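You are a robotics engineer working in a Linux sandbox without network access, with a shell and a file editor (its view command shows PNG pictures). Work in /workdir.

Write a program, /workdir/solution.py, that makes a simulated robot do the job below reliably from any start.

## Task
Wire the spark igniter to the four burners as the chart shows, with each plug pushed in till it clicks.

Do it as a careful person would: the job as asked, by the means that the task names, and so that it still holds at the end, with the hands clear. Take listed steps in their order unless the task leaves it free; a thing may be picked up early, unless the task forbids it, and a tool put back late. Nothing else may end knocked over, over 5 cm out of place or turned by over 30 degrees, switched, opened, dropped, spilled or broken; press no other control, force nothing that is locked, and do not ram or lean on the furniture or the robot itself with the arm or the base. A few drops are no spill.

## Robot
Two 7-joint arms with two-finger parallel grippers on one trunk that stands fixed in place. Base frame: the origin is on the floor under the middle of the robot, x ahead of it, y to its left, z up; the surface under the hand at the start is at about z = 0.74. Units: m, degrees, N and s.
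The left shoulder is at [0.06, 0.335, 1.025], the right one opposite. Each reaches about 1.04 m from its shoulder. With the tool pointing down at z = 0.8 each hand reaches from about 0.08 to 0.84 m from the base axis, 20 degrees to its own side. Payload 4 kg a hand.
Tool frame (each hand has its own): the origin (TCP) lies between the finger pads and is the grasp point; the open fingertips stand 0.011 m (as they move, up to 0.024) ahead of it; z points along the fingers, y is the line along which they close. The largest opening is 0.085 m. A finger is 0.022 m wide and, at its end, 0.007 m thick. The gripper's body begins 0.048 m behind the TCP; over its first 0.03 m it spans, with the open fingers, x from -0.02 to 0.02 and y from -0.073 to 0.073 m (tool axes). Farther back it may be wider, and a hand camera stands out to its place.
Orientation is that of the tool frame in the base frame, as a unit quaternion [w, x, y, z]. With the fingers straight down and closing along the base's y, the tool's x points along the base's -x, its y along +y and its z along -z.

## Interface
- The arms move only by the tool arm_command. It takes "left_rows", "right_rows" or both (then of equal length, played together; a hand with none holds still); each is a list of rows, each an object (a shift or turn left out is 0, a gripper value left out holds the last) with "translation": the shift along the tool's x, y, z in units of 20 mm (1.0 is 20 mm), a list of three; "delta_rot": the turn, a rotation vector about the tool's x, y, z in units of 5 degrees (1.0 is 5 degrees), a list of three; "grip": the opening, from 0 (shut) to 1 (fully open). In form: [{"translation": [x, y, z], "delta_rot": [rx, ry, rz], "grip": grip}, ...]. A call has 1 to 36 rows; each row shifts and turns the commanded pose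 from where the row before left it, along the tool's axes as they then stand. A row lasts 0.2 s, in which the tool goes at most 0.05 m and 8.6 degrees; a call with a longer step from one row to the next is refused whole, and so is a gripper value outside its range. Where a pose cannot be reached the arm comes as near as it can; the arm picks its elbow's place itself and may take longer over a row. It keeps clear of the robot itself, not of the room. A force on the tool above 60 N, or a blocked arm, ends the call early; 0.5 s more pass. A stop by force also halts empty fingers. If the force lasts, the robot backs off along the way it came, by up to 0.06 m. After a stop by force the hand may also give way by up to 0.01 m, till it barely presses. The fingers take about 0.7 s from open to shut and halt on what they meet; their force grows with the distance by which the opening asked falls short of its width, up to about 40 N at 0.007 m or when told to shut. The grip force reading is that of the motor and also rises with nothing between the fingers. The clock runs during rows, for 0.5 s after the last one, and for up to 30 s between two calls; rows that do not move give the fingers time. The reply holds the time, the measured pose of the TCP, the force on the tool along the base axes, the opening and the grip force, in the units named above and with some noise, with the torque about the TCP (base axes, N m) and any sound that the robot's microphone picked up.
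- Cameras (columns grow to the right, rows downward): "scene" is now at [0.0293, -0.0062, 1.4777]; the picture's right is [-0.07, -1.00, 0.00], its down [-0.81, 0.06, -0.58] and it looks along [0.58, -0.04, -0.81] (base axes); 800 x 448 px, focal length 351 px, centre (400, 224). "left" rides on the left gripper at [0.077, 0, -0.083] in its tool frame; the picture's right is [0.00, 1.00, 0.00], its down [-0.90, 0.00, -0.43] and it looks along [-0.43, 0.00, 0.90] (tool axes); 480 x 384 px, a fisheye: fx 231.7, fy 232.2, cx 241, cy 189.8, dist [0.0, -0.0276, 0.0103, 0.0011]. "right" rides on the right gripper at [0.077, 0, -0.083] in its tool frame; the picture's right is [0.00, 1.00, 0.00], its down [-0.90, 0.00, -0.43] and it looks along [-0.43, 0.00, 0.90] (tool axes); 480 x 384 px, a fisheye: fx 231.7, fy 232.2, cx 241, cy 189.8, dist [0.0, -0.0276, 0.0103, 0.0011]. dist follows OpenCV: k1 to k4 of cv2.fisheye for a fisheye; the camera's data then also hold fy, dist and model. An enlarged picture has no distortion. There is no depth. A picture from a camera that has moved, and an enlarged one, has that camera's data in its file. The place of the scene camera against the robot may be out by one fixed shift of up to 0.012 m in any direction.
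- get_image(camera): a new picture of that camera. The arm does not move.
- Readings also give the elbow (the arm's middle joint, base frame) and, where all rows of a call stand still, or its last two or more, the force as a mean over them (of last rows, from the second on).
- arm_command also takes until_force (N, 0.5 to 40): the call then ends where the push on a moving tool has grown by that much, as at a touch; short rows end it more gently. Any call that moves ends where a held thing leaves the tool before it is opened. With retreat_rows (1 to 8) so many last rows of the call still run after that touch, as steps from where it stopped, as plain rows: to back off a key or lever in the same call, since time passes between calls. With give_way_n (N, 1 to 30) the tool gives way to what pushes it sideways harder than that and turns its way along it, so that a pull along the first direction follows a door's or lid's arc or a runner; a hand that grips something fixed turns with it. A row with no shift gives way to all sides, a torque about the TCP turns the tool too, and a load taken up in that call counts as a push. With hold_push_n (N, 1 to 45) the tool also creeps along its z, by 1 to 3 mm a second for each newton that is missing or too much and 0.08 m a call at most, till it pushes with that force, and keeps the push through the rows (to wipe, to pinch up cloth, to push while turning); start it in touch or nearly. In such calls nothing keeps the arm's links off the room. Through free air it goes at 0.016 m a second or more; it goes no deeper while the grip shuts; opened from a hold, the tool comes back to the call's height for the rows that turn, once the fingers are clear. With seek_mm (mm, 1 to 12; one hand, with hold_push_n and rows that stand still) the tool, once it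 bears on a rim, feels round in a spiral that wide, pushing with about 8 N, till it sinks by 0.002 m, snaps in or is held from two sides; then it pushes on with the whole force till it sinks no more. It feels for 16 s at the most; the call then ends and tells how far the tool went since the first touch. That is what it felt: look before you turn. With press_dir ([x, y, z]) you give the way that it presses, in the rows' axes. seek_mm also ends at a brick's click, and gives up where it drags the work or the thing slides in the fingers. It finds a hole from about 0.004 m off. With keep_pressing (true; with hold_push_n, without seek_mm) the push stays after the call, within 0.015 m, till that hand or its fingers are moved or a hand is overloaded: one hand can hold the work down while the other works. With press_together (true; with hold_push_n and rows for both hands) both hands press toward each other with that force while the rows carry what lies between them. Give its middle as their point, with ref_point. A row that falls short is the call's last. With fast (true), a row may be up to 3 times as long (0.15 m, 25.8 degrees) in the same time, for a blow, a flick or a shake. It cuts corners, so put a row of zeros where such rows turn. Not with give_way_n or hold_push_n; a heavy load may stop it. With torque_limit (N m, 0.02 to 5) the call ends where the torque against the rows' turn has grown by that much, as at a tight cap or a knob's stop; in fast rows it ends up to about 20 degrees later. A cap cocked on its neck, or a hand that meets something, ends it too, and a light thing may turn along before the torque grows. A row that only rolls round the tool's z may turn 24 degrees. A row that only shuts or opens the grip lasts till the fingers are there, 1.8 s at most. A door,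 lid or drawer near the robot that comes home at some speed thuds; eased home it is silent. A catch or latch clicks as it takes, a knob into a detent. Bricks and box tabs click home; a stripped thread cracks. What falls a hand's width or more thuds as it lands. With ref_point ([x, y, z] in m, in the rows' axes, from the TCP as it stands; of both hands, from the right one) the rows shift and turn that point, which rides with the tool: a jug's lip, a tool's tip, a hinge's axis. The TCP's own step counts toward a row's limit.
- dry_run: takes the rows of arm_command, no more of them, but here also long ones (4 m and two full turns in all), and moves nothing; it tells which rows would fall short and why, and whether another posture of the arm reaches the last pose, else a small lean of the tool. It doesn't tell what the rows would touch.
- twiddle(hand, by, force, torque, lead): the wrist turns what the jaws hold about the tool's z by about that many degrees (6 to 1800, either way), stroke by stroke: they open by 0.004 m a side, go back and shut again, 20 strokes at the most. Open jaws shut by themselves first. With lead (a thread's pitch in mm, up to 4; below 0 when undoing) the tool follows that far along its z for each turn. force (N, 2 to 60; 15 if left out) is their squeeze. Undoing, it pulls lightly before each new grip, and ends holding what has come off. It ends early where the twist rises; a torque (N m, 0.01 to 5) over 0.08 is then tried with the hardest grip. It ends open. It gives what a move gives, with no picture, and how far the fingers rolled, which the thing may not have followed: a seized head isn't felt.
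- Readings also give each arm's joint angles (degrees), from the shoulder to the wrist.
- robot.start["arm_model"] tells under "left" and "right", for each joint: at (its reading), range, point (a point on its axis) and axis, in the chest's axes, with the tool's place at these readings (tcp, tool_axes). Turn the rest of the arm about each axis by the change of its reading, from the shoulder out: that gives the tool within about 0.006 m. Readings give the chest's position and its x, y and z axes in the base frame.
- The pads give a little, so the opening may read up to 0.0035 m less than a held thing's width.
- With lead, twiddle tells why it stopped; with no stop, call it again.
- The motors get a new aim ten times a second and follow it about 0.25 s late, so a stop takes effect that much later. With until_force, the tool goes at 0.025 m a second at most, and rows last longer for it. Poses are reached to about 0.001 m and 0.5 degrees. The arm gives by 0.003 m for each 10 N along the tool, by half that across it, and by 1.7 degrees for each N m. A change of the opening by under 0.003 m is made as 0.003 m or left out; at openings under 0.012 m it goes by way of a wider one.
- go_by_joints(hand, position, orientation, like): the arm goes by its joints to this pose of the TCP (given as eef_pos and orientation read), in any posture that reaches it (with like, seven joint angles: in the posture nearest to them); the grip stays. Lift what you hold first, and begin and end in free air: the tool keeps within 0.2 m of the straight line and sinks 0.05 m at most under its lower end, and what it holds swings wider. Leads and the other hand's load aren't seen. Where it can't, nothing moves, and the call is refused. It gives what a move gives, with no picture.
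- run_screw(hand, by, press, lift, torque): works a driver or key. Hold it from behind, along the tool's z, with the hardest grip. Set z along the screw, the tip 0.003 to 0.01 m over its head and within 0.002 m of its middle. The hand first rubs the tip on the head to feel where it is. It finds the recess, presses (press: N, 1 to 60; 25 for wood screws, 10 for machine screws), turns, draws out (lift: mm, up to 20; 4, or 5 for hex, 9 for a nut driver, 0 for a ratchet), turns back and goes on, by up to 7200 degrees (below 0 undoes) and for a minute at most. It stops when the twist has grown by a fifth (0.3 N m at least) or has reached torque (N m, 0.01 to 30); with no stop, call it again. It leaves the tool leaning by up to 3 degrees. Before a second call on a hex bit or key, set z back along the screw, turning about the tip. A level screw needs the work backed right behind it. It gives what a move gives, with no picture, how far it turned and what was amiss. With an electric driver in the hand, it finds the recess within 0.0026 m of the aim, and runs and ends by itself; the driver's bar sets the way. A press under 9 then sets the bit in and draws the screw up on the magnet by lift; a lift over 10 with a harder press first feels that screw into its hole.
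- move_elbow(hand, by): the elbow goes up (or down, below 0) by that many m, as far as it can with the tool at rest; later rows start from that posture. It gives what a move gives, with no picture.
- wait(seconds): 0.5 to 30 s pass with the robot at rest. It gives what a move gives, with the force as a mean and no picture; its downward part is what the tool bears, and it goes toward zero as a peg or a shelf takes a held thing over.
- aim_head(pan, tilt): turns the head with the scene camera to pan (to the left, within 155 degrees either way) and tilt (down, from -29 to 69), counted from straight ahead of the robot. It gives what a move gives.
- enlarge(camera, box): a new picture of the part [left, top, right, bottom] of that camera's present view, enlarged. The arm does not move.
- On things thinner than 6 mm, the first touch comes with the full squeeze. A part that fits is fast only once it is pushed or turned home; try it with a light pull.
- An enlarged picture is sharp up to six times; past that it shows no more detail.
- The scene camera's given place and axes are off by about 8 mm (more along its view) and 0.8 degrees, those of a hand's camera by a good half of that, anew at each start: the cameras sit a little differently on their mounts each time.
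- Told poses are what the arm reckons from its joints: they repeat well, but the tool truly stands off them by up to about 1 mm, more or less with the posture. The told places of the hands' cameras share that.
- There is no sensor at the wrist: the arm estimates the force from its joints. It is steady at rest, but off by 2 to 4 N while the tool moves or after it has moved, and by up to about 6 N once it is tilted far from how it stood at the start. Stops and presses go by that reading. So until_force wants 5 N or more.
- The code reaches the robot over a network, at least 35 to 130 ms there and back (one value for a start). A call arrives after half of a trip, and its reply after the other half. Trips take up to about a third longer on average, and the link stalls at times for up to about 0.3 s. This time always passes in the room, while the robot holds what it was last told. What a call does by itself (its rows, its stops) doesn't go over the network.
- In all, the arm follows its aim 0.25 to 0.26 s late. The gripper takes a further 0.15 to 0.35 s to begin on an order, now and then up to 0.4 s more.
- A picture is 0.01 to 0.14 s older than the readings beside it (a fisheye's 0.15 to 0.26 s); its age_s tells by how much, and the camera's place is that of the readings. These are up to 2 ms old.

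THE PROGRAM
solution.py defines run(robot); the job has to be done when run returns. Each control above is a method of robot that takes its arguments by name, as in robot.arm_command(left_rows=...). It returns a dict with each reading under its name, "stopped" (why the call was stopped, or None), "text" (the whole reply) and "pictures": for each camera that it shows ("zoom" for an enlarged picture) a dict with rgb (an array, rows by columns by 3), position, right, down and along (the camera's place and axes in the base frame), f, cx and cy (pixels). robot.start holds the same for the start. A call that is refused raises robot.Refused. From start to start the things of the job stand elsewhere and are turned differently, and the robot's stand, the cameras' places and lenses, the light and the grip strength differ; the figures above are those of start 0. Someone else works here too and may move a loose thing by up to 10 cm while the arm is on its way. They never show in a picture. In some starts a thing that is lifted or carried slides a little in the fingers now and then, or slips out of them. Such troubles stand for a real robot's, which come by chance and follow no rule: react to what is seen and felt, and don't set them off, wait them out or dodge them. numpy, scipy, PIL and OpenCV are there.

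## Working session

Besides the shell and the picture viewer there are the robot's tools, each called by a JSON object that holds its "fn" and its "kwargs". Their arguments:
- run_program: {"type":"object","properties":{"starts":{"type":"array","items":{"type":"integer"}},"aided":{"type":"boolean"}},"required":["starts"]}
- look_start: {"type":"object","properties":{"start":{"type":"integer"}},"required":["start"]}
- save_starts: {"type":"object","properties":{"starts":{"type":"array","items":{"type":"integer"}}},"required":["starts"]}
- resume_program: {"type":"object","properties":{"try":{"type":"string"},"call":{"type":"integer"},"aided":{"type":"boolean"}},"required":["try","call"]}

Start 0 reads:
clock: 0.0
left_eef_pos: [0.4333, 0.152, 1.1191]
left_orientation: [0.0, 0.002, 1.0, 0.0]
left_wrist_force: [0.0, 0.0, 0.0]
left_torque: [0.0, 0.0, 0.0]
left_grip_width: 0.0851
left_gripper_force: 0.0
left_joint angles: [1.6, 16.5, -33.4, 76.4, 9.0, 89.7, 146.2]
left_elbow: [0.176, 0.3328, 1.4289]
right_eef_pos: [0.428, -0.1678, 1.1177]
right_orientation: [0.0, 0.0, 1.0, 0.0]
right_wrist_force: [0.0, 0.0, 0.0]
right_torque: [0.0, 0.0, 0.0]
right_grip_width: 0.0851
right_gripper_force: 0.0
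right_joint angles: [-4.5, 15.6, -38.5, 78.6, 9.6, 89.1, 146.8]
right_elbow: [0.1691, -0.345, 1.4309]
chest position: [-0.0001, 0.0001, 1.0249]
chest axes: [[1.0, -0.0002, 0.0], [0.0002, 1.0, 0.0], [0.0, 0.0, 1.0]]
head pan, tilt: [-4.1, 54.5]
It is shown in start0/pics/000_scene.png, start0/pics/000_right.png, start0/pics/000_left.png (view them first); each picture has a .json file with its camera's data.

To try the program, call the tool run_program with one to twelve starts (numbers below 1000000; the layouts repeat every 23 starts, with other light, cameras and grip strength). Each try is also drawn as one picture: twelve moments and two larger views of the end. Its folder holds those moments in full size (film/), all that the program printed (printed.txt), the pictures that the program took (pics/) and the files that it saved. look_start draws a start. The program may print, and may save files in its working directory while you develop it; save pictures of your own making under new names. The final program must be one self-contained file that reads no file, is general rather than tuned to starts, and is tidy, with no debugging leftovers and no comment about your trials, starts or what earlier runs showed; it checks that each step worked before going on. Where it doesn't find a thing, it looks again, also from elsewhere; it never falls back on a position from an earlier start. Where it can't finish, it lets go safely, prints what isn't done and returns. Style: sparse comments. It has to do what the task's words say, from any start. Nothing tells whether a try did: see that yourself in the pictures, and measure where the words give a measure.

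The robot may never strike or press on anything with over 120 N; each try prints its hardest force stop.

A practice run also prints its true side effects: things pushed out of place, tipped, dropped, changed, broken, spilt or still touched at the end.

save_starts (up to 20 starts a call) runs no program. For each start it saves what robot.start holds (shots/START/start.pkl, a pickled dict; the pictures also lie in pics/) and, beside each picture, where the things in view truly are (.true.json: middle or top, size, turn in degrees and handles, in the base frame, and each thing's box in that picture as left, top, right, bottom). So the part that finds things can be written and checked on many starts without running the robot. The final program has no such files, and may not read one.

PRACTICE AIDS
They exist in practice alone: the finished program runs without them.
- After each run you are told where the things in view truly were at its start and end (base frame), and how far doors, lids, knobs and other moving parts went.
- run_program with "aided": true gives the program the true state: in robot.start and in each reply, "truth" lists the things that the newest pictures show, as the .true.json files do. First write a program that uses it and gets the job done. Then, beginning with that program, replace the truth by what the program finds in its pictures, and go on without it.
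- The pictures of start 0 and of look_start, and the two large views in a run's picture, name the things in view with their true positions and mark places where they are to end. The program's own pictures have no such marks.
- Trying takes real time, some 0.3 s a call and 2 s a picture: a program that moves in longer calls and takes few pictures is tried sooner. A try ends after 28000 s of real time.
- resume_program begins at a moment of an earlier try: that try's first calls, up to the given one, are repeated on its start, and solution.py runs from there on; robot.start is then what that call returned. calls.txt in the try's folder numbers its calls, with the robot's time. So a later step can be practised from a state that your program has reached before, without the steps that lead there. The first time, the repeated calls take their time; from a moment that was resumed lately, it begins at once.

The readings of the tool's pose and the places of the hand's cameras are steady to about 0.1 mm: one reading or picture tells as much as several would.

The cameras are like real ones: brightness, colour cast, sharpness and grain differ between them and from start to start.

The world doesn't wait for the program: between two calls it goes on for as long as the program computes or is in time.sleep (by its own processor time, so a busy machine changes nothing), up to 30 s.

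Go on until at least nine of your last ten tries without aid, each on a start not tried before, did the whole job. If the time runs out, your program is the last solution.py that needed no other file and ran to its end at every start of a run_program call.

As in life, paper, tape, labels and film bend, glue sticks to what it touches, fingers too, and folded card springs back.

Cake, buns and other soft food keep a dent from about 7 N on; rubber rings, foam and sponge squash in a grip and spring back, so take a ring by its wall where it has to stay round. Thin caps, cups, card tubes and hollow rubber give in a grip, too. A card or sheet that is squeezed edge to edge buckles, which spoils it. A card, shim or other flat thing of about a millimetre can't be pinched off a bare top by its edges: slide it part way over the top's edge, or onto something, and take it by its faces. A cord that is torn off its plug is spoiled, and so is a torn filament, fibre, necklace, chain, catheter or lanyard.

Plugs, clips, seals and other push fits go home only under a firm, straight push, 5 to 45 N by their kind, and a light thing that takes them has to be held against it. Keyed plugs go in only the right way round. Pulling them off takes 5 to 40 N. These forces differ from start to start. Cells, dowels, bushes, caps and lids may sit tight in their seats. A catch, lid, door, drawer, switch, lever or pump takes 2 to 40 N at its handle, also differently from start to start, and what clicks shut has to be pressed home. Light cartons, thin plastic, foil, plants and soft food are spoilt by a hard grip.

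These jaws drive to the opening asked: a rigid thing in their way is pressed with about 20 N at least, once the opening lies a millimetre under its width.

```bash
cd /workdir; ls -laR . | head -50; cat start0/pics/*.json; nproc; python3 -c "import cv2,scipy,numpy,sys;print(cv2.__version__,scipy.__version__,numpy.__version__,sys.version)"
```

```text
.:
total 16
drwxr-xr-x  4 agent agent 4096 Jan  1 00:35 .
drwxr-xr-x 22 root  root  4096 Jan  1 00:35 ..
drwxr-xr-x  2 agent agent 4096 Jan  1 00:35 pics
drwxr-xr-x  3 agent agent 4096 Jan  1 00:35 start0

./pics:
total 8
drwxr-xr-x 2 agent agent 4096 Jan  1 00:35 .
drwxr-xr-x 4 agent agent 4096 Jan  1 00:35 ..

./start0:
total 12
drwxr-xr-x 3 agent agent 4096 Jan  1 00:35 .
drwxr-xr-x 4 agent agent 4096 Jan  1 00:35 ..
drwxr-xr-x 2 agent agent 4096 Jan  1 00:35 pics

./start0/pics:
total 1036
drwxr-xr-x 2 agent agent   4096 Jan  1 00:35 .
drwxr-xr-x 3 agent agent   4096 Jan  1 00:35 ..
-rw-r--r-- 1 agent agent    269 Jan  1  1970 000_left.json
-rw-r--r-- 1 agent agent 266189 Jan  1  1970 000_left.png
-rw-r--r-- 1 agent agent    268 Jan  1  1970 000_right.json
-rw-r--r-- 1 agent agent 236993 Jan  1  1970 000_right.png
-rw-r--r-- 1 agent agent    198 Jan  1  1970 000_scene.json
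-rw-r--r-- 1 agent agent 536345 Jan  1  1970 000_scene.png
{"position": [0.3564, 0.1519, 1.2016], "right": [0.0046, 1.0, 0.0013], "down": [0.9021, -0.0047, 0.4315], "along": [0.4315, -0.0008, -0.9021], "f": 231.7, "cx": 241.0, "cy": 189.8, "fy": 232.2, "dist": [0.0, -0.0276, 0.0103, 0.0011], "model": "fisheye", "age_s": 0.237}{"position": [0.3509, -0.1673, 1.2011], "right": [0.0017, 1.0, 0.0011], "down": [0.9023, -0.002, 0.4311], "along": [0.4311, 0.0003, -0.9023], "f": 231.7, "cx": 241.0, "cy": 189.8, "fy": 232.2, "dist": [0.0, -0.0276, 0.0103, 0.0011], "model": "fisheye", "age_s": 0.178}{"position": [0.0293, -0.0062, 1.4777], "right": [-0.0721, -0.9974, 0.0], "down": [-0.8125, 0.0587, -0.58], "along": [0.5785, -0.0418, -0.8146], "f": 351.1, "cx": 400.0, "cy": 224.0, "age_s": 0.025}2
4.12.0 1.16.1 2.3.5 3.13.15 (main, Aug  5 2026, 12:25:43) [GCC 15.3.0]
```

View /workdir/start0/pics/000_scene.png

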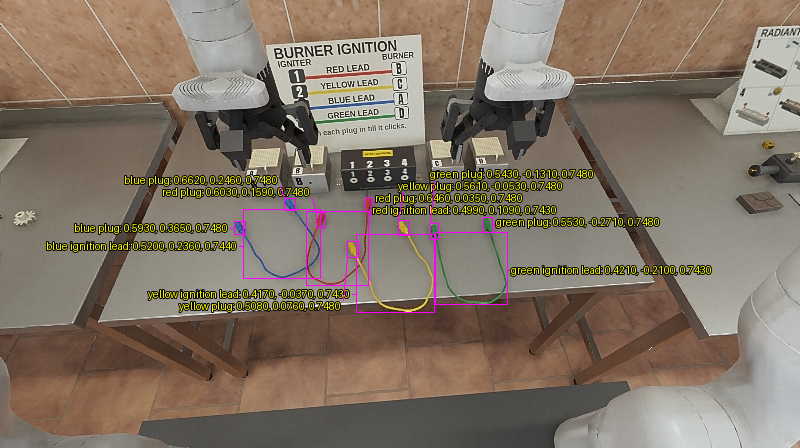

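View /workdir/start0/pics/000_right.png

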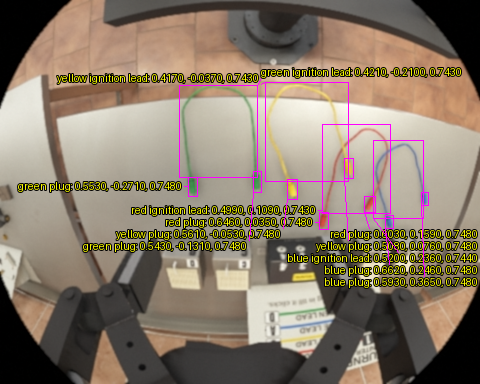

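View /workdir/start0/pics/000_left.png

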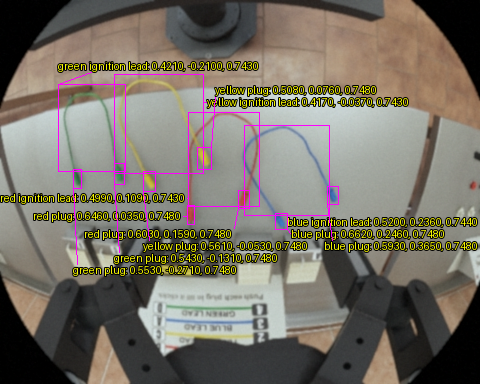

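{"fn": "save_starts", "kwargs": {"starts": [0,1,2,3,4,5,6,7,8,9,10,11,12,13,14,15,16,17,18,19]}}

```text
shots/0: start.pkl, pics/000_scene.true.json, pics/000_right.true.json, pics/000_left.true.json
shots/1: start.pkl, pics/000_scene.true.json, pics/000_right.true.json, pics/000_left.true.json
shots/2: start.pkl, pics/000_scene.true.json, pics/000_right.true.json, pics/000_left.true.json
shots/3: start.pkl, pics/000_scene.true.json, pics/000_right.true.json, pics/000_left.true.json
shots/4: start.pkl, pics/000_scene.true.json, pics/000_right.true.json, pics/000_left.true.json
shots/5: start.pkl, pics/000_scene.true.json, pics/000_right.true.json, pics/000_left.true.json
shots/6: start.pkl, pics/000_scene.true.json, pics/000_right.true.json, pics/000_left.true.json
shots/7: start.pkl, pics/000_scene.true.json, pics/000_right.true.json, pics/000_left.true.json
shots/8: start.pkl, pics/000_scene.true.json, pics/000_right.true.json, pics/000_left.true.json
shots/9: start.pkl, pics/000_scene.true.json, pics/000_right.true.json, pics/000_left.true.json
shots/10: start.pkl, pics/000_scene.true.json, pics/000_right.true.json, pics/000_left.true.json
shots/11: start.pkl, pics/000_scene.true.json, pics/000_right.true.json, pics/000_left.true.json
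shots/12: start.pkl, pics/000_scene.true.json, pics/000_right.true.json, pics/000_left.true.json
shots/13: start.pkl, pics/000_scene.true.json, pics/000_right.true.json, pics/000_left.true.json
shots/14: start.pkl, pics/000_scene.true.json, pics/000_right.true.json, pics/000_left.true.json
shots/15: start.pkl, pics/000_scene.true.json, pics/000_right.true.json, pics/000_left.true.json
shots/16: start.pkl, pics/000_scene.true.json, pics/000_right.true.json, pics/000_left.true.json
shots/17: start.pkl, pics/000_scene.true.json, pics/000_right.true.json, pics/000_left.true.json
shots/18: start.pkl, pics/000_scene.true.json, pics/000_right.true.json, pics/000_left.true.json
shots/19: start.pkl, pics/000_scene.true.json, pics/000_right.true.json, pics/000_left.true.json
```

{"fn": "look_start", "kwargs": {"start": 1}}

```text
clock: 0.0
left_eef_pos: [0.4498, 0.0959, 1.1195]
left_orientation: [0.0, 0.0, 1.0, 0.0]
left_wrist_force: [0.0, 0.0, 0.0]
left_torque: [0.0, 0.0, 0.0]
left_grip_width: 0.0853
left_gripper_force: 0.0
left_joint angles: [17.1, 21.0, -21.8, 68.6, 7.7, 91.7, 142.7]
left_elbow: [0.2041, 0.2918, 1.418]
right_eef_pos: [0.472, -0.2687, 1.0425]
right_orientation: [0.0, 0.0, 1.0, 0.0]
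right_wrist_force: [0.0, 0.0, 0.0]
right_torque: [0.0, 0.0, 0.0]
right_grip_width: 0.0853
right_gripper_force: 0.2
right_joint angles: [-36.4, 32.6, -74.2, 87.4, 31.4, 83.8, 141.1]
right_elbow: [0.232, -0.4691, 1.383]
chest position: [0.0001, -0.0001, 1.0248]
chest axes: [[1.0, -0.0002, 0.0], [0.0002, 1.0, 0.0], [0.0, 0.0, 1.0]]
head pan, tilt: [-4.1, 54.7]
pictures: runs/002_start1/pics/000_scene.png, runs/002_start1/pics/000_right.png, runs/002_start1/pics/000_left.png
```

```bash
cd /workdir; ls . shots/1 shots/1/pics runs/*; cat shots/1/pics/000_scene.true.json; python3 -c "
import pickle
d=pickle.load(open('shots/1/start.pkl','rb'))
for k,v in d.items():
    if k=='pictures':
        for c,p in v.items(): print(c,{a:(b if a!='rgb' else b.shape) for a,b in p.items()})
    else: print(k,repr(v))
"
```

```text
.:
pics
runs
shots
start0

runs/002_start1:
pics

shots/1:
pics
start.pkl

shots/1/pics:
000_left.json
000_left.png
000_left.true.json
000_right.json
000_right.png
000_right.true.json
000_scene.json
000_scene.png
000_scene.true.json
{"time_s": 0.0, "things": [{"name": "red ignition lead", "centre": [0.424, 0.087, 0.743], "corners": [[0.548, 0.106, 0.748], [0.382, 0.15, 0.742], [0.352, 0.063, 0.742], [0.489, -0.021, 0.748]], "top_z": 0.748, "box": [317, 230, 389, 301]}, {"name": "red plug", "centre": [0.51, -0.03, 0.748], "size": [0.016, 0.016, 0.05], "yaw": -115.0, "tilt": 90, "foot_top_z": [0.74, 0.756], "box": [388, 231, 397, 247]}, {"name": "red plug", "centre": [0.569, 0.097, 0.748], "size": [0.016, 0.016, 0.05], "yaw": -115.0, "tilt": 90, "foot_top_z": [0.74, 0.756], "box": [339, 216, 349, 231]}, {"name": "yellow ignition lead", "centre": [0.403, -0.188, 0.743], "corners": [[0.525, -0.218, 0.748], [0.477, -0.087, 0.748], [0.339, -0.149, 0.742], [0.369, -0.254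, 0.742]], "top_z": 0.748, "box": [414, 230, 489, 303]}, {"name": "yellow plug", "centre": [0.499, -0.079, 0.748], "size": [0.016, 0.016, 0.05], "yaw": -70.0, "tilt": 90, "foot_top_z": [0.74, 0.756], "box": [406, 234, 416, 249]}, {"name": "yellow plug", "centre": [0.546, -0.211, 0.748], "size": [0.016, 0.016, 0.05], "yaw": -70.0, "tilt": 90, "foot_top_z": [0.74, 0.756], "box": [452, 217, 462, 231]}, {"name": "blue ignition lead", "centre": [0.461, 0.318, 0.743], "corners": [[0.587, 0.323, 0.748], [0.435, 0.391, 0.742], [0.383, 0.306, 0.742], [0.514, 0.204, 0.748]], "top_z": 0.748, "box": [222, 222, 303, 294]}, {"name": "blue plug", "centre": [0.534, 0.192, 0.748], "size": [0.016, 0.016, 0.05], "yaw": -121.0, "tilt": 90, "foot_top_z": [0.74, 0.756], "box": [302, 229, 314, 243]}, {"name": "blue plug", "centre": [0.606, 0.311, 0.748], "size": [0.016, 0.016, 0.05], "yaw": -121.0, "tilt": 90, "foot_top_z": [0.74, 0.756], "box": [260, 210, 273, 223]}, {"name": "green ignition lead", "centre": [0.474, -0.36, 0.743], "corners": [[0.593, -0.402, 0.748], [0.558, -0.267, 0.748], [0.404, -0.328, 0.742], [0.433, -0.426, 0.742]], "top_z": 0.748, "box": [476, 207, 548, 271]}, {"name": "green plug", "centre": [0.58, -0.261, 0.748], "size": [0.016, 0.016, 0.05], "yaw": -76.0, "tilt": 90, "foot_top_z": [0.74, 0.756], "box": [468, 206, 478, 220]}, {"name": "green plug", "centre": [0.615, -0.397, 0.748], "size": [0.016, 0.016, 0.05], "yaw": -76.0, "tilt": 90, "foot_top_z": [0.74, 0.756], "box": [511, 195, 522, 208]}]}stopped None
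text 'clock: 0.0\nleft_eef_pos: [0.4498, 0.0959, 1.1195]\nleft_orientation: [0.0, 0.0, 1.0, 0.0]\nleft_wrist_force: [0.0, 0.0, 0.0]\nleft_torque: [0.0, 0.0, 0.0]\nleft_grip_width: 0.0853\nleft_gripper_force: 0.0\nleft_joint angles: [17.1, 21.0, -21.8, 68.6, 7.7, 91.7, 142.7]\nleft_elbow: [0.2041, 0.2918, 1.418]\nright_eef_pos: [0.472, -0.2687, 1.0425]\nright_orientation: [0.0, 0.0, 1.0, 0.0]\nright_wrist_force: [0.0, 0.0, 0.0]\nright_torque: [0.0, 0.0, 0.0]\nright_grip_width: 0.0853\nright_gripper_force: 0.2\nright_joint angles: [-36.4, 32.6, -74.2, 87.4, 31.4, 83.8, 141.1]\nright_elbow: [0.232, -0.4691, 1.383]\nchest position: [0.0001, -0.0001, 1.0248]\nchest axes: [[1.0, -0.0002, 0.0], [0.0002, 1.0, 0.0], [0.0, 0.0, 1.0]]\nhead pan, tilt: [-4.1, 54.7]'
clock 0.0
left_eef_pos [0.4498, 0.0959, 1.1195]
left_orientation [0.0, 0.0, 1.0, 0.0]
left_wrist_force [0.0, 0.0, 0.0]
left_torque [0.0, 0.0, 0.0]
left_grip_width 0.0853
left_gripper_force 0.0
left_joint angles [17.1, 21.0, -21.8, 68.6, 7.7, 91.7, 142.7]
left_elbow [0.2041, 0.2918, 1.418]
right_eef_pos [0.472, -0.2687, 1.0425]
right_orientation [0.0, 0.0, 1.0, 0.0]
right_wrist_force [0.0, 0.0, 0.0]
right_torque [0.0, 0.0, 0.0]
right_grip_width 0.0853
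right_gripper_force 0.2
right_joint angles [-36.4, 32.6, -74.2, 87.4, 31.4, 83.8, 141.1]
right_elbow [0.232, -0.4691, 1.383]
chest position [0.0001, -0.0001, 1.0248]
chest axes [[1.0, -0.0002, 0.0], [0.0002, 1.0, 0.0], [0.0, 0.0, 1.0]]
head pan, tilt [-4.1, 54.7]
scene {'position': array([ 0.0292, -0.0062,  1.4775]), 'right': array([-0.0723, -0.9974,  0.    ]), 'down': array([-0.8138,  0.059 , -0.5782]), 'along': array([ 0.5767, -0.0418, -0.8159]), 'f': 325.8, 'cx': 400.0, 'cy': 224.0, 'age_s': 0.033, 'rgb': (448, 800, 3)}
right {'position': array([ 0.3946, -0.2686,  1.1262]), 'right': array([-9.e-04,  1.e+00, -8.e-04]), 'down': array([0.9027, 0.0011, 0.4304]), 'along': array([ 4.304e-01, -3.000e-04, -9.027e-01]), 'f': 231.7, 'cx': 241.0, 'cy': 189.8, 'fy': 232.2, 'dist': array([ 0.    , -0.0276,  0.0103,  0.0011]), 'model': 'fisheye', 'age_s': 0.191, 'rgb': (384, 480, 3)}
left {'position': array([0.3729, 0.0958, 1.2018]), 'right': array([-5.e-04,  1.e+00, -2.e-04]), 'down': array([9.022e-01, 5.000e-04, 4.313e-01]), 'along': array([ 0.4313, -0.    , -0.9022]), 'f': 231.7, 'cx': 241.0, 'cy': 189.8, 'fy': 232.2, 'dist': array([ 0.    , -0.0276,  0.0103,  0.0011]), 'model': 'fisheye', 'age_s': 0.227, 'rgb': (384, 480, 3)}
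arm_model {'left': {'at': [17.08, 21.02, -21.82, 68.6, 7.68, 91.73, 142.66], 'range': [[-175.0, 175.0], [-126.0, 126.0], [-175.0, 175.0], [2.0, 145.0], [-175.0, 175.0], [-117.0, 117.0], [-175.0, 175.0]], 'point': [[0.06, 0.33, -0.1284], [0.0616, 0.3351, 0.0], [0.1356, 0.3191, 0.1964], [0.2039, 0.2919, 0.3936], [0.3657, 0.1605, 0.4008], [0.4498, 0.0962, 0.4041], [0.4497, 0.096, 0.2366]], 'axis': [[0.0, 0.0, -1.0], [0.2937, 0.9559, 0.0], [0.3429, -0.1054, 0.9334], [0.6043, 0.7855, -0.1334], [0.7947, -0.6062, 0.0305], [0.6065, 0.7951, 0.0002], [0.0004, -0.0001, -1.0]], 'slides': [False, False, False, False, False, False, False], 'tcp': [0.4498, 0.096, 0.0946], 'tool_axes': [[-1.0, -0.0001, -0.0004], [-0.0001, 1.0, -0.0001], [0.0004, -0.0001, -1.0]]}, 'right': {'at': [-36.38, 32.58, -74.25, 87.42, 31.42, 83.85, 141.15], 'range': [[-175.0, 175.0], [-126.0, 126.0], [-175.0, 175.0], [2.0, 145.0], [-175.0, 175.0], [-117.0, 117.0], [-175.0, 175.0]], 'point': [[0.06, -0.33, -0.1284], [0.0568, -0.3343, 0.0], [0.1442, -0.4066, 0.1773], [0.2323, -0.4694, 0.3579], [0.3904, -0.3348, 0.3386], [0.4723, -0.2686, 0.3272], [0.4721, -0.2685, 0.1597]], 'axis': [[0.0, 0.0, 1.0], [0.5932, 0.8051, 0.0], [-0.4335, 0.3194, -0.8427], [-0.4919, 0.6996, 0.5182], [-0.7738, -0.6242, 0.1081], [-0.6278, 0.7783, 0.0], [0.0007, 0.0006, 1.0]], 'slides': [False, False, False, False, False, False, False], 'tcp': [0.472, -0.2686, 0.0177], 'tool_axes': [[-1.0, -0.0006, 0.0007], [-0.0006, 1.0, -0.0006], [-0.0007, -0.0006, -1.0]]}}
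```

View /workdir/shots/1/pics/000_scene.png

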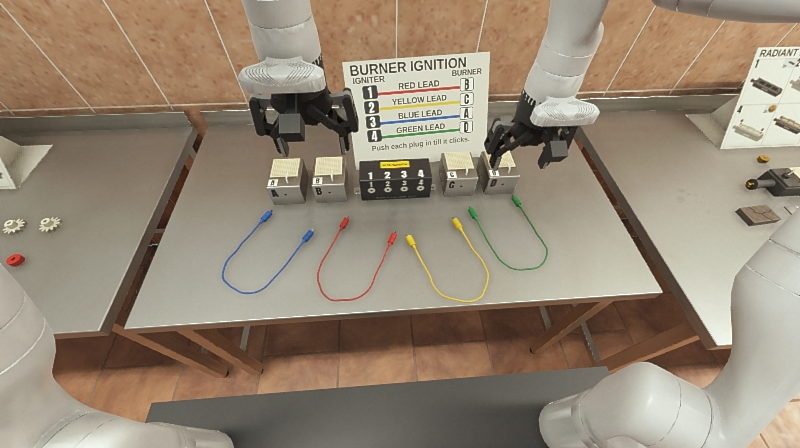

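{"fn": "save_starts", "kwargs": {"starts": [20,21,22,23,24,25,46,47]}}

```text
shots/20: start.pkl, pics/000_scene.true.json, pics/000_right.true.json, pics/000_left.true.json
shots/21: start.pkl, pics/000_scene.true.json, pics/000_right.true.json, pics/000_left.true.json
shots/22: start.pkl, pics/000_scene.true.json, pics/000_right.true.json, pics/000_left.true.json
shots/23: start.pkl, pics/000_scene.true.json, pics/000_right.true.json, pics/000_left.true.json
shots/24: start.pkl, pics/000_scene.true.json, pics/000_right.true.json, pics/000_left.true.json
shots/25: start.pkl, pics/000_scene.true.json, pics/000_right.true.json, pics/000_left.true.json
shots/46: start.pkl, pics/000_scene.true.json, pics/000_right.true.json, pics/000_left.true.json
shots/47: start.pkl, pics/000_scene.true.json, pics/000_right.true.json, pics/000_left.true.json
```

```bash
cd /workdir; mkdir -p v; python3 -c "
import cv2,numpy as np
for k in range(3):
    ims=[]
    for s in range(k*8,k*8+8):
        try:
            im=cv2.imread(f'shots/{s}/pics/000_scene.png')[20:340,160:660]
        except: im=np.zeros((320,500,3),np.uint8)
        im=cv2.resize(im,None,fx=1.5,fy=1.5,interpolation=cv2.INTER_CUBIC)
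        cv2.putText(im,str(s),(5,30),0,1,(0,255,255),2)
        ims.append(im)
    cv2.imwrite(f'v/m{k}.png',np.vstack([np.hstack(ims[i:i+2]) for i in range(0,8,2)]))
"
```

```text
(no output)
```

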